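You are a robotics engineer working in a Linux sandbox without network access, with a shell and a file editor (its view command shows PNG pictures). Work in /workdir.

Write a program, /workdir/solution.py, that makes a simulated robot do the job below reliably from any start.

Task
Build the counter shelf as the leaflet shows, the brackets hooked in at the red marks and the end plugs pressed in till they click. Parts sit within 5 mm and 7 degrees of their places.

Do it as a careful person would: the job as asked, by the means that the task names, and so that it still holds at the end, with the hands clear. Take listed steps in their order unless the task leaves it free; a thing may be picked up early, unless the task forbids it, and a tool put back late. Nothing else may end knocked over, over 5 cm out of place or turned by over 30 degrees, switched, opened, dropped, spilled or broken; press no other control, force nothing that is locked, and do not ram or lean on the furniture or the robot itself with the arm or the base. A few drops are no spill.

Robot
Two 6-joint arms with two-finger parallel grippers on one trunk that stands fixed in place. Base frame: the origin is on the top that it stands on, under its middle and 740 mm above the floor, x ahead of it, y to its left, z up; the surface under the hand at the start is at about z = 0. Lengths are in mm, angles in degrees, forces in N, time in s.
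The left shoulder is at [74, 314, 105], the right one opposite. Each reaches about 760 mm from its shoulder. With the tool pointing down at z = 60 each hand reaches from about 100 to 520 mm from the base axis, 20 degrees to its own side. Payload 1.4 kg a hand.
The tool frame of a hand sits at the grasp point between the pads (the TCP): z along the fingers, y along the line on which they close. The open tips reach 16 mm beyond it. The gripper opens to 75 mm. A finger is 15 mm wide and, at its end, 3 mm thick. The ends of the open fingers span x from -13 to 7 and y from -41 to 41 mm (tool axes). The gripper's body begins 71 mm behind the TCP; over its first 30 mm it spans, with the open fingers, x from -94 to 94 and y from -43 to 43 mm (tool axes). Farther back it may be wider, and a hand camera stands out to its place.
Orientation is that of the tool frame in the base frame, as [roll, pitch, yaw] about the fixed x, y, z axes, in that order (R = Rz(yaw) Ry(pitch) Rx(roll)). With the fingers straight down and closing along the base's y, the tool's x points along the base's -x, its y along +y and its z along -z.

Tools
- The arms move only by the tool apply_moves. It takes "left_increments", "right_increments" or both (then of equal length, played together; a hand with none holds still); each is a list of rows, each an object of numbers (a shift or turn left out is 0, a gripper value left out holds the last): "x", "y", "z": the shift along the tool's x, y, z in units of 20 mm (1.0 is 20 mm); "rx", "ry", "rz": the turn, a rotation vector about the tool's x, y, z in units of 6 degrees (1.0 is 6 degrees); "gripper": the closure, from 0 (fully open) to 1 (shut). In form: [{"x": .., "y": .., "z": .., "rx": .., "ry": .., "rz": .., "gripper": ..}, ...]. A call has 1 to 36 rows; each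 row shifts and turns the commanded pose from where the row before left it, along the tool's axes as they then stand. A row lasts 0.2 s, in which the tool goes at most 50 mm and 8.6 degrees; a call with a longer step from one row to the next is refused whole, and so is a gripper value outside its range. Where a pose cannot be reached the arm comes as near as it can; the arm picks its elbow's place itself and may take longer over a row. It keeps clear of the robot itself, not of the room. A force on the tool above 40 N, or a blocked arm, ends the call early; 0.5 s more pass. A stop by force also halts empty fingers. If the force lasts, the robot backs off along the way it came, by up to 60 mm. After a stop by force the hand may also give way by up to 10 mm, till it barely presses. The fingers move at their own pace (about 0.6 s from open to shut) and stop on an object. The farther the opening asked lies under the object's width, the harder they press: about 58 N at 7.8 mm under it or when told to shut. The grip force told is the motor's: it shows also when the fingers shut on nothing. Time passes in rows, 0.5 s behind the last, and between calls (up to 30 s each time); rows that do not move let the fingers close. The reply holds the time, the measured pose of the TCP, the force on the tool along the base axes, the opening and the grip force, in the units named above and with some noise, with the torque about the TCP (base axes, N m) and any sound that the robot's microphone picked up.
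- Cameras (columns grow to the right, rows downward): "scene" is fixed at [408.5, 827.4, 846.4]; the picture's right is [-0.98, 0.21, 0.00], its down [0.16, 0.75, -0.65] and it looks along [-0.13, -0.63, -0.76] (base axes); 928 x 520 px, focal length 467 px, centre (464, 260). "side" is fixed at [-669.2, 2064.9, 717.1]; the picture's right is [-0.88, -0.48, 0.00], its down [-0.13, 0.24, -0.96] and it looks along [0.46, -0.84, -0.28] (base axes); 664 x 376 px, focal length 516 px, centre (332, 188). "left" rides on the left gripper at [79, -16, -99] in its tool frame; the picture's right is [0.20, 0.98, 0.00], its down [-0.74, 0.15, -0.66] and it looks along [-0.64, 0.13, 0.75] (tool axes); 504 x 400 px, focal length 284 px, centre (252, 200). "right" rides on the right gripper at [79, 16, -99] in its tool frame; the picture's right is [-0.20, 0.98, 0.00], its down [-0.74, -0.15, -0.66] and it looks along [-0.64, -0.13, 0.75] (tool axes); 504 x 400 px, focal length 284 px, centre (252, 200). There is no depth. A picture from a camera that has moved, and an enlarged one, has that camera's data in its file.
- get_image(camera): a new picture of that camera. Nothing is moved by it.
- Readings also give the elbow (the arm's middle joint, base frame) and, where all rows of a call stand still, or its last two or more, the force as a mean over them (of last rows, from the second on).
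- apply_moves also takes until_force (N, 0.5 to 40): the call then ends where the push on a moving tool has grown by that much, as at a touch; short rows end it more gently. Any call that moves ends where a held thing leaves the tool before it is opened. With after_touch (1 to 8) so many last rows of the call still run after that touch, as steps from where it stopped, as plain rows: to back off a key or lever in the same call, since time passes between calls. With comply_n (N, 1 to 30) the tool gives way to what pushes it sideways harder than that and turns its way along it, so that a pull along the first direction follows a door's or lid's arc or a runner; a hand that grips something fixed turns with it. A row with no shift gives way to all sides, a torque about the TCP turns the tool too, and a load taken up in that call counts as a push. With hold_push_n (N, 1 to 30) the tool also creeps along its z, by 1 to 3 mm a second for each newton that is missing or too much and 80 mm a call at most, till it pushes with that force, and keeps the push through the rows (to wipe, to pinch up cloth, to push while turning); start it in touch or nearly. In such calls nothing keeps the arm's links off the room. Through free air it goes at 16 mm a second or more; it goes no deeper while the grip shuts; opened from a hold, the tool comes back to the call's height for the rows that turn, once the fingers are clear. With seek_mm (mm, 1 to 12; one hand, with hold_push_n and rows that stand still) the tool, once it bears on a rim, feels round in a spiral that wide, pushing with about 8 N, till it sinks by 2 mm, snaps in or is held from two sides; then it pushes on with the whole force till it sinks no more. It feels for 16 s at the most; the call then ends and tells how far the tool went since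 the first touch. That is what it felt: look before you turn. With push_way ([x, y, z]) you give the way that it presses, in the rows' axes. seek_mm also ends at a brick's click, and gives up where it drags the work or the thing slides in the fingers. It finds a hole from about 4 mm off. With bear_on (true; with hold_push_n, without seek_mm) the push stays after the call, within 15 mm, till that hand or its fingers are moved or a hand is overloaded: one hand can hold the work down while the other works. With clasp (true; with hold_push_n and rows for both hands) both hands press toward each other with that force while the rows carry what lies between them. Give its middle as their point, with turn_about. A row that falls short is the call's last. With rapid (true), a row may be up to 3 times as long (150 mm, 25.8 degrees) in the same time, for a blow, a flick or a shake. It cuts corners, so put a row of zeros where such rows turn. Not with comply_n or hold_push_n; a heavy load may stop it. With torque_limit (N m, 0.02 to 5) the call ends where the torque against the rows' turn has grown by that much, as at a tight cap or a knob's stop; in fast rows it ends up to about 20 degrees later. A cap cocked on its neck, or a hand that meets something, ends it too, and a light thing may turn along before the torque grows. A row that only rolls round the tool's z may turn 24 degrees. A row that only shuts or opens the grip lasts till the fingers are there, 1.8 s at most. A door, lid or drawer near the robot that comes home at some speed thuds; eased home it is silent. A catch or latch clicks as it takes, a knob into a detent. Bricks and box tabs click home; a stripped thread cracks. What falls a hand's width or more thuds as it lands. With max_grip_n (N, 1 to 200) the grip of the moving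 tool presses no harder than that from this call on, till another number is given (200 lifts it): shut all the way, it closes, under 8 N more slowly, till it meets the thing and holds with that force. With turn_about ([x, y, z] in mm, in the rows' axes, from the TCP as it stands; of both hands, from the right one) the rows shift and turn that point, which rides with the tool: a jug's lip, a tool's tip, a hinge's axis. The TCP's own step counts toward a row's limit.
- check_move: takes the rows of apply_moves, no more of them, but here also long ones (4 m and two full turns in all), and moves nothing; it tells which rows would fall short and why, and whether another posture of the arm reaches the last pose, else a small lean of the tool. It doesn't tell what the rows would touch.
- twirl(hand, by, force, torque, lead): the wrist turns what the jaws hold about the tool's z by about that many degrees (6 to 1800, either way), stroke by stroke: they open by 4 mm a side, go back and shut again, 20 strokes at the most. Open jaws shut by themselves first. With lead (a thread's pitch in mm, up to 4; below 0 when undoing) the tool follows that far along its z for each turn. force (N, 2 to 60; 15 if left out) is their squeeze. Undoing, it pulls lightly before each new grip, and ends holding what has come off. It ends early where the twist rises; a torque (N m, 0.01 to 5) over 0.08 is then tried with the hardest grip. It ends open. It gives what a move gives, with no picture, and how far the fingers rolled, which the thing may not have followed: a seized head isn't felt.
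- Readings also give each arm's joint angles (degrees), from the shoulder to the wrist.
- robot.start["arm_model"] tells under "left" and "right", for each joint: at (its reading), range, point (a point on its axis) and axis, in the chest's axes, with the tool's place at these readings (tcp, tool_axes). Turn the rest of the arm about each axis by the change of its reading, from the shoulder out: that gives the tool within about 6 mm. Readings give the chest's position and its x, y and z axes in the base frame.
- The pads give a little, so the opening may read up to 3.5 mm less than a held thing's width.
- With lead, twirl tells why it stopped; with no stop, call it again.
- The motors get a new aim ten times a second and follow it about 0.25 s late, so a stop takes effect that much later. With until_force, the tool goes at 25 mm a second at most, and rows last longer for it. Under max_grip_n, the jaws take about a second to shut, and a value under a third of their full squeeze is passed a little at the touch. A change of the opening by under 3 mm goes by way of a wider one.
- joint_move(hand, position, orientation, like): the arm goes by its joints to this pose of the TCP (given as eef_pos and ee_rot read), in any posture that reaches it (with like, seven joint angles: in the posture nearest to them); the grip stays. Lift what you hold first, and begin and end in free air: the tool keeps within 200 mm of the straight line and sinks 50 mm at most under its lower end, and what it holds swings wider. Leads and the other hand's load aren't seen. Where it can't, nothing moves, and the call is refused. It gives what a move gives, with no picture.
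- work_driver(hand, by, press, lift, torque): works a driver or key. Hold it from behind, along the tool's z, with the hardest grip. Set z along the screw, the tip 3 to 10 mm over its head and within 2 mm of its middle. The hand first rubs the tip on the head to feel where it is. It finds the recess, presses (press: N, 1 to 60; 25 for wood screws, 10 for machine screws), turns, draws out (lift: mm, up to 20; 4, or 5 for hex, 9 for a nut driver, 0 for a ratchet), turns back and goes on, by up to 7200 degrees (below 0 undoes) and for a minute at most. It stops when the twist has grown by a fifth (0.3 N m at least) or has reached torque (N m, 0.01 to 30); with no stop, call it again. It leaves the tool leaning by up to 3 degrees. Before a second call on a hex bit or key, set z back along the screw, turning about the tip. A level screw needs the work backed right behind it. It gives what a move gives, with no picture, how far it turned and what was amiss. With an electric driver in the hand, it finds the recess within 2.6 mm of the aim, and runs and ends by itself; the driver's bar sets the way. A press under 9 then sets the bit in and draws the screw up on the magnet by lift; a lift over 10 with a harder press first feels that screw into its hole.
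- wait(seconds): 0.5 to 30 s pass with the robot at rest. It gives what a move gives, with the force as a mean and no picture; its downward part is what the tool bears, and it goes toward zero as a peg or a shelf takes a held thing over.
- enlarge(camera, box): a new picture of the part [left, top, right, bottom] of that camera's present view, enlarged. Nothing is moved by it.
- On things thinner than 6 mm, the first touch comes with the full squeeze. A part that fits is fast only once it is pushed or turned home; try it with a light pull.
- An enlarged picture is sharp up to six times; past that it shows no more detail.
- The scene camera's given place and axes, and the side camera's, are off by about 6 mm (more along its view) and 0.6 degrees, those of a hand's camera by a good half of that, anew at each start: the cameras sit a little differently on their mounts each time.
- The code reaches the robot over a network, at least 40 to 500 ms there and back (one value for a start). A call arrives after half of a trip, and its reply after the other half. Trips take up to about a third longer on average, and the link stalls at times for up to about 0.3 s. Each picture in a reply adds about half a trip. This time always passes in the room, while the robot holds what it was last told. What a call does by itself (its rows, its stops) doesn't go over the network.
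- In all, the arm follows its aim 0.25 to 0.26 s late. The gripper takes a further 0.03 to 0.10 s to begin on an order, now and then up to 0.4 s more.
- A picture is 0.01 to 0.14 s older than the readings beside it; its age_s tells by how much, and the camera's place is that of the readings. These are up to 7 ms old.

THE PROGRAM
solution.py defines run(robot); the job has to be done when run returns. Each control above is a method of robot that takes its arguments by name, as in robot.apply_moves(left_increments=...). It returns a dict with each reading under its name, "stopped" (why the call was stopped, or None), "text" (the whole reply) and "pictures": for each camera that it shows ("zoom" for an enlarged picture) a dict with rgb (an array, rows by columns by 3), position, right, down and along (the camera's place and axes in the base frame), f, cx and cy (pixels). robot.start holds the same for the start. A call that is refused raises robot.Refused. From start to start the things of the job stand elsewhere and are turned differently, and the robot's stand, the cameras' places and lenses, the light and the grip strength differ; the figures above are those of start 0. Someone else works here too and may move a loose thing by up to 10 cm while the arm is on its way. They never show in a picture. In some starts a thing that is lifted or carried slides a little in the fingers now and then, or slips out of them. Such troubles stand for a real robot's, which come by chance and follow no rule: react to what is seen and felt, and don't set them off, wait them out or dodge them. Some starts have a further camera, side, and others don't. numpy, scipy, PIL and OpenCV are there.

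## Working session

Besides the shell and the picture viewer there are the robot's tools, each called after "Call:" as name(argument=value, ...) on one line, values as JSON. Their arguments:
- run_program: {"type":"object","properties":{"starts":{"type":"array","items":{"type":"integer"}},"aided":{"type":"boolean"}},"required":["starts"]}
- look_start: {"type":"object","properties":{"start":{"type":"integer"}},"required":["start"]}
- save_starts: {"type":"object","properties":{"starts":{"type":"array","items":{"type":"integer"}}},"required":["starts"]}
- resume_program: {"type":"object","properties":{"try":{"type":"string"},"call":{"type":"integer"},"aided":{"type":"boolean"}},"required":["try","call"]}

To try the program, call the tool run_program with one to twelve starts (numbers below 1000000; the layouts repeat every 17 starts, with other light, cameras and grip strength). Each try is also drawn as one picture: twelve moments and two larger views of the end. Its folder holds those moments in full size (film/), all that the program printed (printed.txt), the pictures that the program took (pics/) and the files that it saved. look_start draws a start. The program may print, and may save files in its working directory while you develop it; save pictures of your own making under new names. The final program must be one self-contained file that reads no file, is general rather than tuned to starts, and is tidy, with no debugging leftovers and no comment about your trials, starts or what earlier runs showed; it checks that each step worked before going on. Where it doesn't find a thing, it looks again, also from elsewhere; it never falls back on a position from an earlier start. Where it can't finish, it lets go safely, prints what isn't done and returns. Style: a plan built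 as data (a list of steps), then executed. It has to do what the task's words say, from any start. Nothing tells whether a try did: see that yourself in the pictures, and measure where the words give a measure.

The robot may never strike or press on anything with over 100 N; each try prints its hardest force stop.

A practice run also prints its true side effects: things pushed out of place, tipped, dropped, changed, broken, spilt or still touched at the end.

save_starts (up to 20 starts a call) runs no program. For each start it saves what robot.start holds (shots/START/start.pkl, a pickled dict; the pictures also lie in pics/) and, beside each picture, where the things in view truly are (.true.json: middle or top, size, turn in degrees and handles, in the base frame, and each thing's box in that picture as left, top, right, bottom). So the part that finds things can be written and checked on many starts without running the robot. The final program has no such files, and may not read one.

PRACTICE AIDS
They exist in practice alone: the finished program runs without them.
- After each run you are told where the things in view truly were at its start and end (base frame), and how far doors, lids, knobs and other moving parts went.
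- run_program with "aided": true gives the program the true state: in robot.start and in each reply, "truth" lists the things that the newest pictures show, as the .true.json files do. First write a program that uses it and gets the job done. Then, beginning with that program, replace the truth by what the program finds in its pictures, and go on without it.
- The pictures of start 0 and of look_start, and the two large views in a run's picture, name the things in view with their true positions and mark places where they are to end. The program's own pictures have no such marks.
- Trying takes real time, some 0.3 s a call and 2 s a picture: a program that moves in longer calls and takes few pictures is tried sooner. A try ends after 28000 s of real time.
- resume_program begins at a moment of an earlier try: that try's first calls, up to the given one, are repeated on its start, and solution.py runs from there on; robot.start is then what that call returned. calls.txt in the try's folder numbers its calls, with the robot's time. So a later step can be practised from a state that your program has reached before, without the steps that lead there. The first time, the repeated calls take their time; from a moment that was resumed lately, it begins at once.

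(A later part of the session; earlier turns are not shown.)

```bash
cd /workdir; cat dev/lg.sh; for s in 1 5 6 7; do echo "--- $s"; grep "#####\|DROP\|TRUTH\|RESULT\|FAILED\|why\|drag\|Trace\|Error\|SURVEY" runs/031_start$s/log.txt | cut -c1-230; done
```

```text
#!/bin/bash
# lg.sh run [pattern-to-drop]
grep -v "^ *\(File\|\^\|~\)\|${2:-  pic\|  mv}" /workdir/runs/$1*/log.txt -h | cut -c1-${W:-200}
--- 1
  110 c46 SURVEY rounds 5 missing [] cpu 49.83
  128 c50 ##### bracket as it lies
  214 c101 RESULT bracket True setbacks 0 time 85.90
  214 c101 ##### bracket drop
  216 c103 DROP from [317.5 -49.5 246.8] [-0.0 0.0 1.0]
  217 c104 FAILED <prog.Body object at 0x7feb07be36d0>
  217 c104    why Lost ['bracket'] ['action', 'drop']
  248 c127 SURVEY rounds 3 missing [] cpu 14.62
  260 c132 TRUTH [((277.0, -30.0, 39.0), -72.0, 180), ((313.0, -243.0, 35.0), -90.0, 0), ((313.0, 383.0, 35.0), -90.0, 0), ((468.0, -243.0, 35.0), -90.0, 0)] belief [270.0 -31.5 32.8] [0.1 0.3 0.9]
  337 c179 RESULT bracket True setbacks 1 time 122.60
  337 c179 ##### bracket drop
  339 c181 DROP from [303.3 122.0 230.5] [-0.0 0.0 1.0]
  340 c182 FAILED <prog.Body object at 0x7feb07be1e50>
  340 c182    why Lost ['bracket'] ['action', 'drop']
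  361 c197 SURVEY rounds 2 missing [] cpu 6.28
  372 c202 TRUTH [((313.0, -243.0, 35.0), -90.0, 0), ((313.0, 383.0, 35.0), -90.0, 0), ((326.0, 125.0, 33.0), 86.0, 165), ((468.0, -243.0, 35.0), -90.0, 0)] belief [325.3 125.0 27.2] [-0.0 0.0 1.0]
  397 c218 RESULT bracket True setbacks 1 time 59.80
  397 c218 ##### bracket drop
  400 c220 DROP from [329.8 75.4 156.7] [0.1 0.1 1.0]
  401 c221 FAILED <prog.Body object at 0x7feb07b876d0>
  401 c221    why Lost ['bracket'] ['action', 'drop']
  467 c256 SURVEY rounds 5 missing [] cpu 26.51
  484 c263 TRUTH [((313.0, -243.0, 35.0), -90.0, 0), ((313.0, 383.0, 35.0), -90.0, 0), ((333.0, 6.0, 20.0), -175.0, 83), ((468.0, -243.0, 35.0), -90.0, 0)] belief [333.0 5.4 19.2] [-1.0 -0.2 0.1]
  519 c288 TRUTH [((313.0, -243.0, 35.0), -90.0, 0), ((313.0, 383.0, 35.0), -90.0, 0), ((331.0, -5.0, 67.0), 123.0, 91), ((468.0, -243.0, 35.0), -90.0, 0)] belief [331.0 -5.9 65.3] [-1.0 -0.1 0.0]
  610 c340 RESULT bracket True setbacks 1 time 212.90
  610 c340 ##### bracket drop
  612 c342 DROP from [311.5 68.0 142.6] [-0.1 0.0 1.0]
  613 c343 FAILED <prog.Body object at 0x7feb07be1ad0>
  613 c343    why Lost ['bracket'] ['action', 'drop']
  638 c358 SURVEY rounds 2 missing [] cpu 6.78
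  650 c363 TRUTH [((313.0, -243.0, 35.0), -90.0, 0), ((313.0, 383.0, 35.0), -90.0, 0), ((352.0, 131.0, 16.0), -4.0, 90), ((468.0, -243.0, 35.0), -90.0, 0)] belief [351.8 130.2 16.2] [1.0 -0.2 0.0]
  719 c404 RESULT bracket True setbacks 1 time 109.40
  719 c404 ##### bracket drop
  722 c406 DROP from [311.9 49.9 259.1] [0.0 -0.0 1.0]
  723 c407 FAILED <prog.Body object at 0x7feb07b85ed0>
  723 c407    why Lost ['bracket'] ['action', 'drop']
  768 c437 SURVEY rounds 4 missing [] cpu 18.89
  785 c444 TRUTH [((313.0, -243.0, 35.0), -90.0, 0), ((313.0, 383.0, 35.0), -90.0, 0), ((352.0, 37.0, 18.0), 153.0, 90), ((468.0, -243.0, 35.0), -90.0, 0)] belief [351.9 36.6 16.9] [-1.0 -0.2 -0.0]
  819 c467 TRUTH [((313.0, -243.0, 35.0), -90.0, 0), ((313.0, 383.0, 35.0), -90.0, 0), ((352.0, 36.0, 58.0), 153.0, 90), ((468.0, -243.0, 35.0), -90.0, 0)] belief [352.5 35.1 56.4] [-1.0 -0.2 0.0]
  833 c476 FAILED <prog.Body object at 0x7feb07be1750>
  833 c476    why Lost ['bracket'] ['action', 'fetch', 'take', 'hand_over', 'reach_for']
  838 c485 TRUTH [((313.0, -243.0, 35.0), -90.0, 0), ((313.0, 383.0, 35.0), -90.0, 0), ((352.0, 94.0, 263.0), 96.0, 95), ((468.0, -243.0, 35.0), -90.0, 0)] belief [353.3 93.5 260.0] [-0.8 0.7 -0.1]
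  884 c510 RESULT bracket True setbacks 2 time 165.10
  884 c510 ##### bracket drop
  887 c512 DROP from [353.8 171.9 181.0] [-0.4 -0.3 0.9]
  888 c513 FAILED <prog.Body object at 0x7feb07be1750>
  888 c513    why Lost ['bracket'] ['action', 'drop']
  921 c535 SURVEY rounds 4 missing [] cpu 18.22
  938 c542 TRUTH [((313.0, -243.0, 35.0), -90.0, 0), ((313.0, 383.0, 35.0), -90.0, 0), ((323.0, 213.0, 12.0), 179.0, 63), ((468.0, -243.0, 35.0), -90.0, 0)] belief [325.8 310.2 7.2] [-1.0 0.0 0.0]
  945 c546 FAILED <prog.Body object at 0x7feb07be35d0>
  945 c546    why Lost ['bracket'] ['action', 'fetch', 'take', 'pick', 'reach_for']
  961 c560 SURVEY rounds 2 missing [] cpu 5.69
  971 c565 TRUTH [((313.0, -243.0, 35.0), -90.0, 0), ((313.0, 383.0, 35.0), -90.0, 0), ((323.0, 213.0, 12.0), 179.0, 63), ((468.0, -243.0, 35.0), -90.0, 0)] belief [417.0 140.0 23.3] [-0.2 0.4 0.9]
  979 c571 FAILED <prog.Body object at 0x7feb07be30d0>
  979 c571    why Lost ['bracket'] ['action', 'fetch', 'take', 'pick', 'reach_for']
 1055 c612 SURVEY rounds 6 missing [] cpu 33.65
 1074 c619 TRUTH [((313.0, -243.0, 35.0), -90.0, 0), ((313.0, 383.0, 35.0), -90.0, 0), ((323.0, 213.0, 12.0), 179.0, 63), ((468.0, -243.0, 35.0), -90.0, 0)] belief [323.2 215.2 7.3] [-1.0 0.0 0.0]
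 1106 c641 TRUTH [((313.0, -243.0, 35.0), -90.0, 0), ((313.0, 383.0, 35.0), -90.0, 0), ((326.0, 213.0, 54.0), 179.0, 65), ((468.0, -243.0, 35.0), -90.0, 0)] belief [326.5 211.7 48.7] [-0.9 0.1 0.4]
 1157 c671 RESULT bracket True setbacks 3 time 272.70
 1157 c671 ##### bracket drop
 1159 c673 DROP from [327.3 26.3 244.9] [-0.0 0.0 1.0]
 1160 c674 FAILED <prog.Body object at 0x7feb07b066d0>
 1160 c674    why Lost ['bracket'] ['action', 'drop']
 1181 c690 SURVEY rounds 2 missing [] cpu 6.35
 1190 c695 TRUTH [((260.0, 16.0, 25.0), -161.0, 90), ((313.0, -243.0, 35.0), -90.0, 0), ((313.0, 383.0, 35.0), -90.0, 0), ((468.0, -243.0, 35.0), -90.0, 0)] belief [259.1 15.8 24.3] [-1.0 0.0 0.1]
 1225 c715 RESULT bracket True setbacks 1 time 67.80
 1225 c715 ##### bracket drop
 1228 c717 DROP from [318.3 -239.3 285.5] [0.3 0.3 0.9]
 1229 c718 FAILED <prog.Body object at 0x7feb07be20d0>
 1229 c718    why Lost ['bracket'] ['action', 'drop']
 1254 c733 Traceback (most recent call last):
TimeoutError: cap
--- 5
  229 c70 SURVEY rounds 10 missing ['bracket'] cpu 122.38
  250 c74 ##### bracket as it lies
  279 c90 RESULT bracket True setbacks 0 time 29.30
  279 c90 ##### bracket drop
  284 c92 DROP from [286.3 -13.1 211.8] [0.4 0.2 0.9]
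  286 c93 FAILED <prog.Body object at 0x7f5f8df1d050>
  286 c93    why Lost ['bracket'] ['action', 'drop']
  403 c139 SURVEY rounds 8 missing [] cpu 63.76
  427 c146 TRUTH [((253.0, -98.0, 20.0), 79.0, 95), ((313.0, -243.0, 35.0), -90.0, 0), ((581.0, 406.0, 13.0), -177.0, 20), ((586.0, -236.0, 7.0), 7.0, 90)] belief [249.4 -102.1 20.9] [-1.0 -0.1 -0.1]
  467 c164 RESULT bracket True setbacks 1 time 187.30
  467 c164 ##### bracket drop
  472 c166 DROP from [342.0 280.7 247.6] [-0.9 0.2 0.3]
  473 c167 FAILED <prog.Body object at 0x7f5f8ded1cd0>
  473 c167    why Lost ['bracket'] ['action', 'drop']
  494 c183 SURVEY rounds 2 missing [] cpu 7.34
  506 c188 TRUTH [((313.0, -243.0, 35.0), -90.0, 0), ((353.0, 280.0, 7.0), -87.0, 90), ((581.0, 406.0, 13.0), -177.0, 20), ((586.0, -236.0, 7.0), 7.0, 90)] belief [347.1 276.9 6.2] [-1.0 -0.0 -0.0]
  545 c211 TRUTH [((313.0, -243.0, 35.0), -90.0, 0), ((355.0, 280.0, 40.0), -97.0, 83), ((581.0, 406.0, 13.0), -177.0, 20), ((586.0, -236.0, 7.0), 7.0, 90)] belief [349.8 277.1 38.6] [-1.0 0.0 0.1]
  598 c239 RESULT bracket True setbacks 1 time 131.70
  598 c239 ##### bracket drop
  601 c241 DROP from [328.2 83.0 163.5] [-0.0 0.0 1.0]
  602 c242 FAILED <prog.Body object at 0x7f5f8ded2850>
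  602 c242    why Lost ['bracket'] ['action', 'drop']
  638 c262 SURVEY rounds 3 missing [] cpu 14.01
  655 c269 TRUTH [((313.0, -243.0, 35.0), -90.0, 0), ((356.0, 155.0, 23.0), 169.0, 85), ((581.0, 406.0, 13.0), -177.0, 20), ((586.0, -236.0, 7.0), 7.0, 90)] belief [351.1 152.7 21.9] [-1.0 -0.2 0.1]
  726 c311 RESULT bracket True setbacks 1 time 127.70
  726 c311 ##### bracket drop
  729 c313 DROP from [370.0 -112.7 250.8] [-0.2 -0.2 1.0]
  731 c314 FAILED <prog.Body object at 0x7f5f8df1dad0>
  731 c314    why Lost ['bracket'] ['action', 'drop']
  894 c385 SURVEY rounds 10 missing ['bracket'] cpu 81.51
  920 c389 FAILED no bracket is to be seen
  920 c389    why Failed [''] []
 1069 c454 SURVEY rounds 10 missing ['bracket'] cpu 76.26
 1094 c458 FAILED no bracket is to be seen
 1094 c458    why Failed [''] []
 1244 c518 SURVEY rounds 10 missing [] cpu 80.18
 1257 c520 Traceback (most recent call last):
TimeoutError: cap
--- 6
  190 c71 SURVEY rounds 8 missing [] cpu 111.39
  213 c75 ##### bracket as it lies
  220 c79 FAILED <prog.Body object at 0x7f9c17c65c50>
  220 c79    why Lost ['bracket'] ['action', 'fetch', 'take', 'pick', 'reach_for']
  296 c118 SURVEY rounds 6 missing [] cpu 37.49
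  314 c125 TRUTH [((313.0, -243.0, 35.0), -90.0, 0), ((313.0, 383.0, 35.0), -90.0, 0), ((468.0, -243.0, 35.0), -90.0, 0), ((603.0, 403.0, 7.0), 4.0, 90)] belief [368.7 -291.4 15.3] [1.0 0.0 0.0]
  323 c129 FAILED <prog.Body object at 0x7f9c15beac50>
  323 c129    why Lost ['bracket'] ['action', 'fetch', 'take', 'pick', 'reach_for']
  392 c163 SURVEY rounds 6 missing [] cpu 35.72
  412 c170 TRUTH [((313.0, -243.0, 35.0), -90.0, 0), ((313.0, 383.0, 35.0), -90.0, 0), ((468.0, -243.0, 35.0), -90.0, 0), ((603.0, 403.0, 7.0), 4.0, 90)] belief [601.2 387.2 6.7] [-1.0 -0.0 0.0]
  462 c197 FAILED <prog.Body object at 0x7f9c15b35c50>
  462 c197    why Lost ['bracket'] ['action', 'fetch', 'take', 'pick', 'grip', 'shut_on']
  489 c213 SURVEY rounds 2 missing [] cpu 6.68
  506 c220 TRUTH [((313.0, -243.0, 35.0), -90.0, 0), ((313.0, 383.0, 35.0), -90.0, 0), ((468.0, -243.0, 35.0), -90.0, 0), ((606.0, 411.0, 7.0), 52.0, 90)] belief [603.3 395.3 6.9] [-1.0 -0.0 0.0]
  506 c220 drag left [0.2 -0.0 -1.0] [603.3 395.3 6.9] [-24.5 -20.6 0.0]
  521 c226 FAILED stopped in row 7 (left hand): the arm was blocked (forearm on something outside); the commanded pose is now the measured one
  521 c226    why Failed [''] ['action', 'fetch', 'drag', 'hover', 'glide', 'play', 'play']
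  532 c238 TRUTH [((313.0, -243.0, 35.0), -90.0, 0), ((313.0, 383.0, 35.0), -90.0, 0), ((468.0, -243.0, 35.0), -90.0, 0), ((606.0, 411.0, 7.0), 52.0, 90)] belief [603.7 395.4 6.5] [-1.0 -0.0 0.0]
  532 c238 drag left [0.6 0.1 -0.8] [603.7 395.4 6.5] [-12.3 -10.3 0.0]
  561 c250 FAILED <prog.Body object at 0x7f9c15b362d0>
  561 c250    why Lost ['bracket'] ['action', 'fetch']
  581 c266 SURVEY rounds 2 missing [] cpu 5.77
  591 c271 TRUTH [((313.0, -243.0, 35.0), -90.0, 0), ((313.0, 383.0, 35.0), -90.0, 0), ((468.0, -243.0, 35.0), -90.0, 0), ((606.0, 411.0, 7.0), 52.0, 90)] belief [602.6 395.8 7.1] [-1.0 -0.0 0.0]
  591 c271 drag left [0.3 -0.0 -0.9] [602.6 395.8 7.1] [-10.0 17.3 0.0]
  619 c283 FAILED <prog.Body object at 0x7f9c15b35dd0>
  619 c283    why Lost ['bracket'] ['action', 'fetch']
  626 c289 RESULT bracket False setbacks 6 time 412.90
  626 c292 TRUTH [((313.0, -243.0, 35.0), -90.0, 0), ((313.0, 383.0, 35.0), -90.0, 0), ((468.0, -243.0, 35.0), -90.0, 0), ((601.0, 429.0, 7.0), 51.0, 90)]
  626 c292 ##### bracket drop
  666 c313 DROP from [377.3 -223.9 179.0] [0.4 0.4 0.8]
  667 c314 FAILED <prog.Body object at 0x7f9c15b35050>
  667 c314    why Lost ['bracket'] ['action', 'drop']
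  799 c371 SURVEY rounds 10 missing ['bracket'] cpu 71.34
  822 c378 TRUTH [((313.0, -244.0, 35.0), -89.0, 0), ((313.0, 383.0, 35.0), -90.0, 0), ((399.0, -226.0, 21.0), -93.0, 20), ((601.0, 429.0, 7.0), 51.0, 90)] belief [397.0 -225.0 21.4] [0.0 0.3 0.9]
  845 c394 TRUTH [((313.0, -244.0, 35.0), -89.0, 0), ((313.0, 383.0, 35.0), -90.0, 0), ((402.0, -225.0, 52.0), -93.0, 21), ((403.0, -225.0, 52.0), -93.0, 21), ((601.0, 429.0, 7.0), 51.0, 90)] belief [400.6 -223.8 51.9] [0.0 0.4 0.
  894 c422 RESULT bracket True setbacks 1 time 268.70
  894 c422 ##### bracket drop
  897 c424 DROP from [341.7 122.8 232.6] [0.1 0.0 1.0]
  898 c425 FAILED <prog.Body object at 0x7f9c15b35d50>
  898 c425    why Lost ['bracket'] ['action', 'drop']
 1040 c479 SURVEY rounds 10 missing ['bracket'] cpu 86.84
 1064 c486 TRUTH [((313.0, -244.0, 35.0), -89.0, 0), ((313.0, 383.0, 35.0), -90.0, 0), ((322.0, 63.0, 25.0), -88.0, 90), ((601.0, 429.0, 7.0), 51.0, 90)] belief [320.5 46.9 24.7] [-1.0 0.0 0.0]
 1095 c504 RESULT bracket True setbacks 1 time 200.60
 1095 c504 ##### bracket drop
 1097 c506 DROP from [315.9 124.8 236.4] [-0.0 -0.0 1.0]
 1098 c507 FAILED <prog.Body object at 0x7f9c15b37950>
 1098 c507    why Lost ['bracket'] ['action', 'drop']
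 1242 c559 SURVEY rounds 10 missing [] cpu 85.60
 1257 c561 Traceback (most recent call last):
TimeoutError: cap
--- 7
  119 c53 SURVEY rounds 5 missing [] cpu 58.10
  137 c57 ##### bracket as it lies
  211 c101 RESULT bracket True setbacks 0 time 73.90
  211 c101 ##### bracket drop
  214 c103 DROP from [309.2 -42.7 262.0] [-0.0 0.0 1.0]
  216 c104 FAILED <prog.Body object at 0x7fbc15abe950>
  216 c104    why Lost ['bracket'] ['action', 'drop']
  246 c122 SURVEY rounds 3 missing [] cpu 11.87
  262 c129 TRUTH [((272.0, -47.0, 31.0), -90.0, 20), ((313.0, 383.0, 35.0), -90.0, 0), ((466.0, -254.0, 35.0), -90.0, 0), ((468.0, 383.0, 35.0), -90.0, 0)] belief [276.5 -44.7 31.3] [0.0 0.4 0.9]
  293 c147 RESULT bracket True setbacks 1 time 82.00
  293 c147 ##### bracket drop
  296 c149 DROP from [257.7 153.5 227.1] [0.3 -0.0 0.9]
  297 c150 FAILED <prog.Body object at 0x7fbc13935dd0>
  297 c150    why Lost ['bracket'] ['action', 'drop']
  315 c164 SURVEY rounds 2 missing [] cpu 5.91
  330 c171 TRUTH [((276.0, 121.0, 25.0), -20.0, 90), ((313.0, 383.0, 35.0), -90.0, 0), ((466.0, -254.0, 35.0), -90.0, 0), ((468.0, 383.0, 35.0), -90.0, 0)] belief [277.5 124.4 25.0] [-1.0 0.0 -0.1]
  358 c189 RESULT bracket True setbacks 1 time 65.40
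  358 c189 ##### bracket drop
  361 c191 DROP from [333.1 104.1 241.0] [0.0 -0.1 1.0]
  362 c192 FAILED <prog.Body object at 0x7fbc15abf750>
  362 c192    why Lost ['bracket'] ['action', 'drop']
  414 c220 SURVEY rounds 4 missing [] cpu 17.44
  433 c227 TRUTH [((250.0, 96.0, 42.0), -90.0, 176), ((313.0, 383.0, 35.0), -90.0, 0), ((466.0, -254.0, 35.0), -90.0, 0), ((468.0, 383.0, 35.0), -90.0, 0)] belief [250.2 99.5 41.3] [-0.0 -0.1 -1.0]
  510 c272 RESULT bracket True setbacks 1 time 151.60
  510 c272 ##### bracket drop
  514 c274 DROP from [315.9 193.1 167.6] [-0.1 0.3 0.9]
  515 c275 FAILED <prog.Body object at 0x7fbc139358d0>
  515 c275    why Lost ['bracket'] ['action', 'drop']
  537 c289 SURVEY rounds 2 missing [] cpu 7.33
  550 c294 TRUTH [((306.0, 269.0, 7.0), -150.0, 90), ((313.0, 383.0, 35.0), -90.0, 0), ((466.0, -254.0, 35.0), -90.0, 0), ((468.0, 383.0, 35.0), -90.0, 0)] belief [302.3 272.4 5.7] [1.0 0.0 -0.0]
  673 c368 RESULT bracket True setbacks 1 time 162.90
  673 c368 ##### bracket drop
  676 c370 DROP from [319.3 -22.0 163.4] [-0.0 -0.0 1.0]
  677 c371 FAILED <prog.Body object at 0x7fbc15abf2d0>
  677 c371    why Lost ['bracket'] ['action', 'drop']
  700 c385 SURVEY rounds 2 missing [] cpu 6.65
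  718 c392 TRUTH [((298.0, 4.0, 25.0), -93.0, 90), ((313.0, 383.0, 35.0), -90.0, 0), ((466.0, -254.0, 35.0), -90.0, 0), ((468.0, 383.0, 35.0), -90.0, 0)] belief [296.6 7.3 24.9] [1.0 0.0 -0.0]
  782 c435 RESULT bracket True setbacks 1 time 109.70
  782 c435 ##### bracket drop
  786 c437 DROP from [322.2 55.2 131.2] [0.0 -0.0 1.0]
  787 c438 FAILED <prog.Body object at 0x7fbc15abdbd0>
  787 c438    why Lost ['bracket'] ['action', 'drop']
  806 c452 SURVEY rounds 2 missing [] cpu 6.21
  818 c457 TRUTH [((308.0, 42.0, 31.0), -97.0, 20), ((313.0, 383.0, 35.0), -90.0, 0), ((466.0, -254.0, 35.0), -90.0, 0), ((468.0, 383.0, 35.0), -90.0, 0)] belief [306.2 45.6 30.5] [0.0 0.3 0.9]
  844 c475 RESULT bracket True setbacks 1 time 61.50
  844 c475 ##### bracket drop
  847 c477 DROP from [341.2 59.2 131.6] [0.2 -0.1 1.0]
  848 c478 FAILED <prog.Body object at 0x7fbc15abf150>
  848 c478    why Lost ['bracket'] ['action', 'drop']
  870 c492 SURVEY rounds 2 missing [] cpu 5.72
  888 c499 TRUTH [((313.0, 383.0, 35.0), -90.0, 0), ((335.0, 58.0, 31.0), -109.0, 20), ((466.0, -254.0, 35.0), -90.0, 0), ((468.0, 383.0, 35.0), -90.0, 0)] belief [333.5 61.8 30.9] [0.0 0.3 0.9]
  914 c517 RESULT bracket True setbacks 1 time 70.50
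  914 c517 ##### bracket drop
  919 c519 DROP from [316.6 333.5 151.9] [-0.3 -0.1 1.0]
  920 c520 FAILED <prog.Body object at 0x7fbc13937ed0>
  920 c520    why Lost ['bracket'] ['action', 'drop']
  961 c545 SURVEY rounds 4 missing [] cpu 17.94
  978 c552 TRUTH [((313.0, 384.0, 35.0), -91.0, 0), ((317.0, 366.0, 32.0), 86.0, 177), ((466.0, -254.0, 35.0), -90.0, 0), ((468.0, 383.0, 35.0), -90.0, 0)] belief [318.9 371.3 23.8] [-0.1 0.3 0.9]
  988 c558 FAILED <prog.Body object at 0x7fbc13934ed0>
  988 c558    why Lost ['bracket'] ['action', 'fetch', 'take', 'pick', 'reach_for']
 1005 c572 SURVEY rounds 2 missing [] cpu 6.16
 1016 c577 TRUTH [((313.0, 384.0, 35.0), -91.0, 0), ((317.0, 366.0, 32.0), 86.0, 177), ((466.0, -254.0, 35.0), -90.0, 0), ((468.0, 383.0, 35.0), -90.0, 0)] belief [319.7 366.0 24.7] [0.2 0.4 0.9]
 1016 c577 FAILED <prog.Body object at 0x7fbc15abf050>
 1016 c577    why Lost ['bracket'] ['action', 'fetch']
 1031 c589 SURVEY rounds 2 missing [] cpu 5.95
 1042 c594 TRUTH [((313.0, 384.0, 35.0), -91.0, 0), ((317.0, 366.0, 32.0), 86.0, 177), ((466.0, -254.0, 35.0), -90.0, 0), ((468.0, 383.0, 35.0), -90.0, 0)] belief [313.0 370.0 33.1] [-0.0 -0.1 -1.0]
 1042 c594 FAILED <prog.Body object at 0x7fbc13936150>
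 1042 c594    why Lost ['bracket'] ['action', 'fetch']
 1063 c606 SURVEY rounds 2 missing [] cpu 6.67
 1073 c611 TRUTH [((313.0, 384.0, 35.0), -91.0, 0), ((317.0, 366.0, 32.0), 86.0, 177), ((466.0, -254.0, 35.0), -90.0, 0), ((468.0, 383.0, 35.0), -90.0, 0)] belief [313.4 369.8 31.6] [-0.0 -0.0 -1.0]
 1073 c611 FAILED <prog.Body object at 0x7fbc13936ed0>
 1073 c611    why Lost ['bracket'] ['action', 'fetch']
 1099 c630 SURVEY rounds 3 missing [] cpu 12.82
 1111 c635 TRUTH [((313.0, 384.0, 35.0), -91.0, 0), ((317.0, 366.0, 32.0), 86.0, 177), ((466.0, -254.0, 35.0), -90.0, 0), ((468.0, 383.0, 35.0), -90.0, 0)] belief [321.0 368.7 25.7] [0.0 0.3 1.0]
 1111 c635 FAILED <prog.Body object at 0x7fbc13935650>
 1111 c635    why Lost ['bracket'] ['action', 'fetch']
 1114 c639 RESULT bracket False setbacks 6 time 200.00
 1114 c642 TRUTH [((313.0, 384.0, 35.0), -91.0, 0), ((317.0, 366.0, 32.0), 86.0, 177), ((466.0, -254.0, 35.0), -90.0, 0), ((468.0, 383.0, 35.0), -90.0, 0)]
 1114 c642 ##### bracket drop
 1149 c662 DROP from [306.7 148.0 110.1] [0.0 -0.0 1.0]
 1150 c663 FAILED <prog.Body object at 0x7fbc13934c50>
 1150 c663    why Lost ['bracket'] ['action', 'drop']
 1189 c687 SURVEY rounds 3 missing [] cpu 15.82
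 1210 c694 TRUTH [((297.0, 144.0, 31.0), -90.0, 20), ((326.0, 364.0, 32.0), 85.0, 177), ((466.0, -254.0, 35.0), -90.0, 0), ((468.0, 383.0, 35.0), -90.0, 0)] belief [295.4 147.2 29.8] [0.0 0.3 0.9]
 1236 c712 RESULT bracket True setbacks 1 time 121.60
```

```bash
cd /workdir; for s in 0 2 9 4 14; do echo "--- $s"; grep "#####\|DROP\|TRUTH\|RESULT\|FAILED [a-z]\|why\|drag\|Error\|SURVEY\|aside" runs/031_start$s/log.txt | grep -v "'action', 'drop'" | sed 's/\.0\([,)]\)/\1/g; s/Lost \[[^]]*\]//; s/.action., //' | cut -c1-190; done
```

```text
--- 0
   69 c30 SURVEY rounds 4 missing [] cpu 33.42
   91 c34 ##### board drop
  117 c51 DROP from [388.4 -314.0 166.3] [-0.1 -1.0 0.2]
  164 c79 SURVEY rounds 4 missing [] cpu 17.87
  182 c86 TRUTH [((345, -348, 11), -9, 10), ((381, 589, 56), -180, 90)] belief [344.0 -348.1 17.1] [-0.0 0.2 -1.0]
  212 c103    why  ['fetch', 'take', 'pick', 'grip', 'shut_on']
  269 c134 SURVEY rounds 5 missing [] cpu 20.48
  286 c141 TRUTH [((345, -348, 11), -9, 10), ((381, 589, 56), -180, 90)] belief [344.3 -347.0 17.6] [-0.0 0.2 -1.0]
  286 c141 drag right [0.0 -0.0 -1.0] [344.3 -347.0 17.6] [-15.8 2.8 0.0]
  314 c155    why  ['fetch']
  373 c189 SURVEY rounds 5 missing [] cpu 20.29
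  393 c196 TRUTH [((341, -346, 11), -9, 10), ((381, 589, 56), -180, 90)] belief [340.5 -344.8 17.7] [-0.0 0.2 -1.0]
  393 c196 drag right [0.0 -0.0 -1.0] [340.5 -344.8 17.7] [16.0 0.0 0.0]
  419 c208    why  ['fetch']
  444 c223 SURVEY rounds 2 missing [] cpu 4.99
  454 c228 TRUTH [((349, -347, 11), -9, 10), ((381, 589, 56), -180, 90)] belief [348.6 -346.1 16.5] [-0.0 0.2 -1.0]
  454 c228 drag right [-0.0 0.0 -1.0] [348.6 -346.1 16.5] [16.4 11.5 0.0]
  480 c242    why  ['fetch']
  524 c272 SURVEY rounds 5 missing [] cpu 17.04
  540 c279 TRUTH [((355, -342, 11), -9, 11), ((381, 589, 56), -180, 90)] belief [352.7 -338.7 8.4] [0.0 0.1 1.0]
  627 c327 RESULT board True setbacks 5 time 535.50
  627 c327 ##### board drop
  629 c329 DROP from [346.1 160.7 276.0] [0.0 -0.0 1.0]
  762 c396 SURVEY rounds 10 missing ['board'] cpu 36.62
  777 c400 FAILED no board is to be seen
  777 c400    why Failed [''] []
  868 c447 SURVEY rounds 10 missing [] cpu 34.30
  882 c454 TRUTH [((381, 589, 56), -180, 90), ((416, 157, 37), -90, 48)] belief [461.2 715.5 8.2] [0.1 -0.0 1.0]
  882 c454 drag left [0.2 0.2 -1.0] [461.2 715.5 8.2] [-240.0 0.0 0.0]
  925 c470    why  ['fetch']
  986 c507 SURVEY rounds 6 missing [] cpu 20.93
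 1002 c514 TRUTH [((381, 589, 56), -180, 90), ((416, 157, 37), -90, 48)] belief [375.2 593.4 55.5] [-0.0 -1.0 -0.0]
 1075 c562 TRUTH [((366, 68, 372), -140, 28), ((416, 157, 37), -90, 48)] belief [363.3 57.6 368.7] [0.1 -0.5 0.9]
 1079 c565 RESULT board True setbacks 3 time 452.60
 1079 c565 ##### board drop
 1082 c567 DROP from [353.1 284.5 276.0] [-0.0 -0.0 1.0]
 1159 c606 SURVEY rounds 7 missing [] cpu 22.85
 1172 c613 TRUTH [((358, 244, 54), -98, 30), ((416, 157, 36), -90, 47)] belief [454.4 698.9 7.6] [0.0 -0.0 1.0]
 1172 c613 drag left [0.3 0.2 -1.0] [454.4 698.9 7.6] [-16.0 0.0 0.0]
 1196 c625    why  ['fetch']
TimeoutError: cap
--- 2
  122 c47 SURVEY rounds 5 missing [] cpu 55.36
  139 c51 ##### board drop
  172 c68 DROP from [546.9 -260.4 439.9] [1.0 -0.1 0.3]
  195 c83 SURVEY rounds 2 missing [] cpu 5.58
  204 c88 TRUTH [((381, 490, 56), -180, 90), ((599, -317, 17), -91, 170)] belief [601.0 -357.8 8.0] [0.0 0.0 1.0]
  316 c145 TRUTH [((362, 98, 243), -152, 49), ((381, 490, 56), -180, 90)] belief [338.4 80.1 269.8] [-0.6 -0.4 -0.6]
  328 c149 RESULT board True setbacks 1 time 188.50
  328 c149 ##### board drop
  332 c151 DROP from [403.8 268.4 367.0] [-0.1 0.1 1.0]
  421 c194 SURVEY rounds 7 missing [] cpu 37.88
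  440 c201 TRUTH [((360, 273, 46), 89, 10), ((381, 490, 56), -180, 90)] belief [380.2 485.1 55.7] [-0.0 -1.0 0.0]
  482 c222 RESULT board True setbacks 1 time 154.30
  482 c222 ##### board drop
  486 c224 DROP from [379.0 130.4 263.2] [-0.0 -0.2 1.0]
  585 c274 SURVEY rounds 10 missing ['board'] cpu 48.93
  604 c278 FAILED no board is to be seen
  604 c278    why Failed [''] []
  694 c329 SURVEY rounds 9 missing [] cpu 33.85
  709 c336 TRUTH [((359, 114, 68), -105, 164), ((359, 283, 43), 88, 16)] belief [594.0 495.2 8.1] [-0.0 -0.0 1.0]
  709 c336 drag left [0.4 -0.2 -0.9] [594.0 495.2 8.1] [-240.0 0.0 0.0]
  756 c352    why  ['fetch']
  861 c405 SURVEY rounds 10 missing ['board'] cpu 53.37
  881 c409 FAILED no board is to be seen
  881 c409    why Failed [''] []
  978 c457 SURVEY rounds 10 missing ['board'] cpu 38.05
  994 c461 FAILED no board is to be seen
  994 c461    why Failed [''] []
 1121 c527 SURVEY rounds 10 missing ['board'] cpu 47.14
 1137 c531 FAILED no board is to be seen
 1137 c531    why Failed [''] []
 1138 c535 RESULT board False setbacks 6 time 656.00
 1138 c538 TRUTH [((292, 271, 37), 120, 13), ((341, 107, 64), -94, 168)]
 1138 c538 ##### board drop
 1148 c542    why  ['pick', 'reach_for']
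TimeoutError: cap
--- 9
   87 c38 SURVEY rounds 4 missing [] cpu 34.85
  109 c42 ##### board drop
  136 c59 DROP from [434.7 -256.6 177.4] [0.3 -1.0 0.0]
  157 c74 SURVEY rounds 2 missing [] cpu 6.20
  172 c81 TRUTH [((381, 540, 56), -180, 90), ((462, -304, 29), -10, 7)] belief [462.4 -305.6 28.6] [-0.1 -0.0 1.0]
  208 c103 TRUTH [((381, 540, 56), -180, 90), ((469, -300, 81), -12, 18)] belief [466.2 -299.7 67.8] [-0.3 -0.4 0.9]
  269 c133 RESULT board True setbacks 1 time 160.40
  269 c133 ##### board drop
  272 c135 DROP from [343.7 120.6 276.6] [-0.0 0.0 1.0]
  373 c186 SURVEY rounds 10 missing ['board'] cpu 41.58
  391 c190 FAILED no board is to be seen
  391 c190    why Failed [''] []
  449 c222 SURVEY rounds 6 missing [] cpu 22.02
  465 c229 TRUTH [((379, 92, 42), -91, 60), ((381, 540, 56), -180, 90)] belief [587.6 547.7 8.4] [-0.0 -0.0 1.0]
  474 c233    why  ['fetch', 'take', 'pick', 'reach_for']
  558 c278 SURVEY rounds 7 missing [] cpu 28.42
  573 c285 TRUTH [((379, 92, 42), -91, 60), ((381, 540, 56), -180, 90)] belief [588.1 553.0 5.9] [0.0 0.0 1.0]
  616 c308    why  ['fetch', 'take', 'pick', 'grip', 'shut_on']
  662 c339 SURVEY rounds 4 missing [] cpu 14.22
  671 c344 TRUTH [((379, 92, 42), -91, 60), ((384, 531, 56), 178, 90)] belief [585.6 570.2 6.8] [0.0 0.0 1.0]
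  716 c369    why  ['fetch', 'take', 'pick', 'grip', 'shut_on']
  839 c435 SURVEY rounds 10 missing ['board'] cpu 40.10
  855 c439 FAILED no board is to be seen
  855 c439    why Failed [''] []
  856 c443 RESULT board False setbacks 6 time 586.90
  856 c446 TRUTH [((379, 92, 42), -91, 60), ((385, 530, 56), 178, 90)]
  856 c446 ##### board drop
  892 c465 DROP from [363.0 534.1 543.1] [-1.0 -0.1 -0.2]
 1022 c530 SURVEY rounds 10 missing ['board'] cpu 58.11
 1040 c537 TRUTH [((379, 92, 42), -91, 60), ((379, 601, 17), 179, 19)] belief [375.4 601.8 5.5] [-0.0 0.0 1.0]
 1040 c537 drag left [0.1 -0.0 -1.0] [375.4 601.8 5.5] [-19.7 -3.5 0.0]
 1066 c551    why  ['fetch']
 1105 c574 SURVEY rounds 4 missing [] cpu 15.59
 1118 c579 TRUTH [((377, 606, 15), -178, 17), ((379, 92, 42), -91, 60)] belief [581.2 532.4 8.3] [0.0 0.0 1.0]
 1118 c579 drag left [0.1 0.1 -1.0] [581.2 532.4 8.3] [-12.0 -20.8 0.0]
 1147 c593    why  ['fetch']
 1192 c618 SURVEY rounds 4 missing [] cpu 18.07
 1204 c623 TRUTH [((377, 606, 15), -178, 17), ((379, 92, 42), -91, 60)] belief [374.7 607.9 5.4] [0.0 0.0 1.0]
 1204 c623 drag left [0.1 -0.0 -1.0] [374.7 607.9 5.4] [-15.8 2.8 0.0]
 1233 c637    why  ['fetch']
TimeoutError: cap
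--- 4
   84 c39 SURVEY rounds 4 missing [] cpu 34.18
  103 c43 ##### plug drop
  110 c47    why  ['pick', 'reach_for']
  135 c62 SURVEY rounds 2 missing [] cpu 7.65
  152 c67    why  ['pick', 'reach_for']
  169 c81 SURVEY rounds 2 missing [] cpu 6.76
  188 c86    why  ['pick', 'reach_for']
  207 c100 SURVEY rounds 2 missing [] cpu 6.43
  223 c105    why  ['pick', 'reach_for']
  240 c119 SURVEY rounds 2 missing [] cpu 6.11
  255 c124    why  ['pick', 'reach_for']
  273 c138 SURVEY rounds 2 missing [] cpu 6.93
  289 c143    why  ['pick', 'reach_for']
  295 c149 RESULT plug False setbacks 6 time 191.80
  295 c152 TRUTH [((140, -259, 12), -69, 0), ((286, 638, 12), -104, 0)]
  295 c152 ##### plug drop
  326 c167    why  ['pick', 'grip', 'shut_on']
  369 c193 SURVEY rounds 4 missing [] cpu 17.29
  394 c200    why  ['pick', 'reach_for']
  411 c214 SURVEY rounds 2 missing [] cpu 5.94
  430 c219    why  ['pick', 'reach_for']
  448 c233 SURVEY rounds 2 missing [] cpu 6.74
  510 c264 DROP from [269.9 -215.9 199.9] [0.8 0.5 0.3]
  638 c325 SURVEY rounds 10 missing ['plug'] cpu 58.32
  657 c332 TRUTH [((236, -243, 22), -172, 56), ((286, 638, 12), -104, 0)] belief [287.6 633.3 13.5] [0.0 0.0 1.0]
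  665 c338    why  ['fetch', 'take', 'pick', 'reach_for']
  777 c395 SURVEY rounds 10 missing ['plug'] cpu 46.11
  794 c402 TRUTH [((236, -243, 22), -172, 56), ((286, 638, 12), -104, 0)] belief [287.4 633.2 12.1] [0.0 -0.0 1.0]
  806 c405    why  ['fetch', 'take', 'pick', 'reach_for']
  812 c411 RESULT plug False setbacks 6 time 516.50
  812 c414 TRUTH [((236, -243, 22), -172, 56), ((286, 638, 12), -104, 0)]
  812 c414 ##### rail drop
  853 c438 DROP from [366.7 157.2 336.4] [-0.1 0.7 0.7]
  981 c499 SURVEY rounds 10 missing ['plug'] cpu 52.17
  997 c506 TRUTH [((306, 201, 24), 44, 90), ((404, -211, 24), -1, 0)] belief [305.7 193.6 22.2] [-0.0 1.0 0.0]
 1034 c526 RESULT rail True setbacks 1 time 222.30
 1034 c526 ##### rail drop
 1038 c528 DROP from [448.4 246.1 309.6] [0.7 0.4 0.6]
 1117 c568 SURVEY rounds 7 missing [] cpu 33.03
 1135 c575 TRUTH [((393, 256, 14), 83, 180), ((404, -211, 24), -1, 0)] belief [392.6 250.1 12.8] [0.0 0.0 1.0]
 1176 c602 TRUTH [((390, 248, 41), 80, 179), ((404, -211, 24), -1, 0)] belief [390.6 244.1 33.4] [0.0 -0.0 1.0]
 1184 c607 RESULT rail True setbacks 1 time 150.20
 1215 c626 aside ['rail']
 1227 c634 SURVEY rounds 2 missing [] cpu 4.92
 1235 c636 ##### upright drop
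TimeoutError: cap
--- 14
   86 c37 SURVEY rounds 4 missing [] cpu 28.14
   99 c39 ##### plug drop
  124 c54 DROP from [358.6 -483.9 140.1] [-0.3 0.3 0.9]
  216 c101 SURVEY rounds 7 missing [] cpu 38.71
  233 c108 TRUTH [((170, 444, 12), -86, 0), ((401, -459, 13), 24, 90)] belief [404.5 -465.5 11.6] [-0.0 0.0 1.0]
  245 c117    why  ['fetch', 'take', 'pick', 'reach_for']
  280 c141 SURVEY rounds 4 missing [] cpu 14.43
  296 c148 TRUTH [((170, 444, 12), -86, 0), ((401, -459, 13), 24, 90)] belief [405.6 -464.1 13.0] [1.0 -0.0 0.0]
  317 c163 FAILED right hand would fall short: row 30 (row 30: the arm would meet the robot's body; short by 5.0 mm and 2.0 degrees; no clear posture reaches the last pose from here; it does
  317 c163    why Barred [''] ['fetch', 'take', 'put_down', 'approach', 'go', 'play', 'play']
  320 c170 TRUTH [((170, 444, 12), -86, 0), ((404, -460, 56), 141, 90)] belief [408.2 -465.1 56.6] [1.0 -0.0 -0.0]
  384 c200 RESULT plug True setbacks 3 time 284.40
  384 c200 ##### plug drop
  387 c202 DROP from [403.1 -157.0 230.4] [0.6 0.1 0.8]
  405 c217 SURVEY rounds 2 missing [] cpu 5.22
  414 c222 TRUTH [((170, 444, 12), -86, 0), ((343, -147, 13), -70, 65)] belief [346.5 -151.1 12.8] [0.9 0.0 0.4]
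  445 c240 RESULT plug True setbacks 1 time 61.60
  445 c240 ##### plug drop
  448 c242 DROP from [302.9 95.4 179.1] [0.2 0.1 1.0]
  468 c257 SURVEY rounds 2 missing [] cpu 6.18
  477 c262 TRUTH [((170, 444, 12), -86, 0), ((367, 178, 12), 71, 0)] belief [369.5 174.3 12.0] [0.0 0.0 1.0]
  543 c303 RESULT plug True setbacks 1 time 98.20
  570 c320 aside ['plug']
  588 c329 SURVEY rounds 2 missing [] cpu 4.62
  598 c331 ##### rail drop
  626 c348    why  ['pick', 'grip', 'shut_on']
  645 c364 SURVEY rounds 2 missing [] cpu 3.25
  676 c380    why  ['pick', 'grip', 'shut_on']
  696 c396 SURVEY rounds 2 missing [] cpu 3.89
  726 c412 DROP from [410.2 -335.9 222.9] [0.3 -0.2 0.9]
  745 c427 SURVEY rounds 2 missing [] cpu 3.86
  752 c432 TRUTH [((403, 396, 24), 0, 0), ((420, -375, 14), -2, 90)] belief [424.3 -376.8 15.5] [-0.0 -1.0 0.0]
  752 c432 drag right [0.1 -0.2 -1.0] [424.3 -376.8 15.5] [-15.8 2.8 0.0]
  781 c446    why  ['fetch']
  801 c460 SURVEY rounds 2 missing [] cpu 2.93
  808 c465 TRUTH [((403, 396, 24), 0, 0), ((406, -373, 14), -3, 90)] belief [410.2 -375.2 15.6] [0.0 1.0 -0.0]
  845 c486    why  ['fetch', 'take', 'pick', 'grip', 'shut_on']
  872 c503 SURVEY rounds 2 missing [] cpu 4.10
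  881 c508 TRUTH [((403, 396, 24), 0, 0), ((411, -382, 14), 1, 90)] belief [411.9 -379.0 14.8] [0.0 -1.0 0.0]
  881 c508 drag right [0.2 -0.1 -1.0] [411.9 -379.0 14.8] [-94.0 34.2 0.0]
  914 c521    why  ['fetch']
  920 c527 RESULT rail False setbacks 6 time 322.10
  920 c530 TRUTH [((339, -367, 14), -4, 90), ((403, 396, 24), 0, 0)]
  920 c530 ##### rail drop
  946 c545 DROP from [480.3 373.3 159.0] [0.3 0.1 0.9]
  978 c564 SURVEY rounds 3 missing [] cpu 6.29
  991 c571 TRUTH [((339, -367, 14), -4, 90), ((486, 373, 20), 1, 90)] belief [341.5 -367.3 14.6] [0.0 -1.0 0.0]
 1066 c617 RESULT rail True setbacks 1 time 146.20
 1098 c636 aside ['rail']
 1114 c644 SURVEY rounds 2 missing [] cpu 3.91
 1129 c648 ##### upright drop
 1158 c665 DROP from [448.9 -11.4 383.7] [0.1 -0.1 1.0]
 1232 c703 SURVEY rounds 6 missing [] cpu 25.25
 1248 c710 TRUTH [((355, 118, 10), -171, 90), ((383, 293, 28), -90, 90)] belief [357.2 116.5 10.8] [-0.0 1.0 -0.0]
TimeoutError: cap
```

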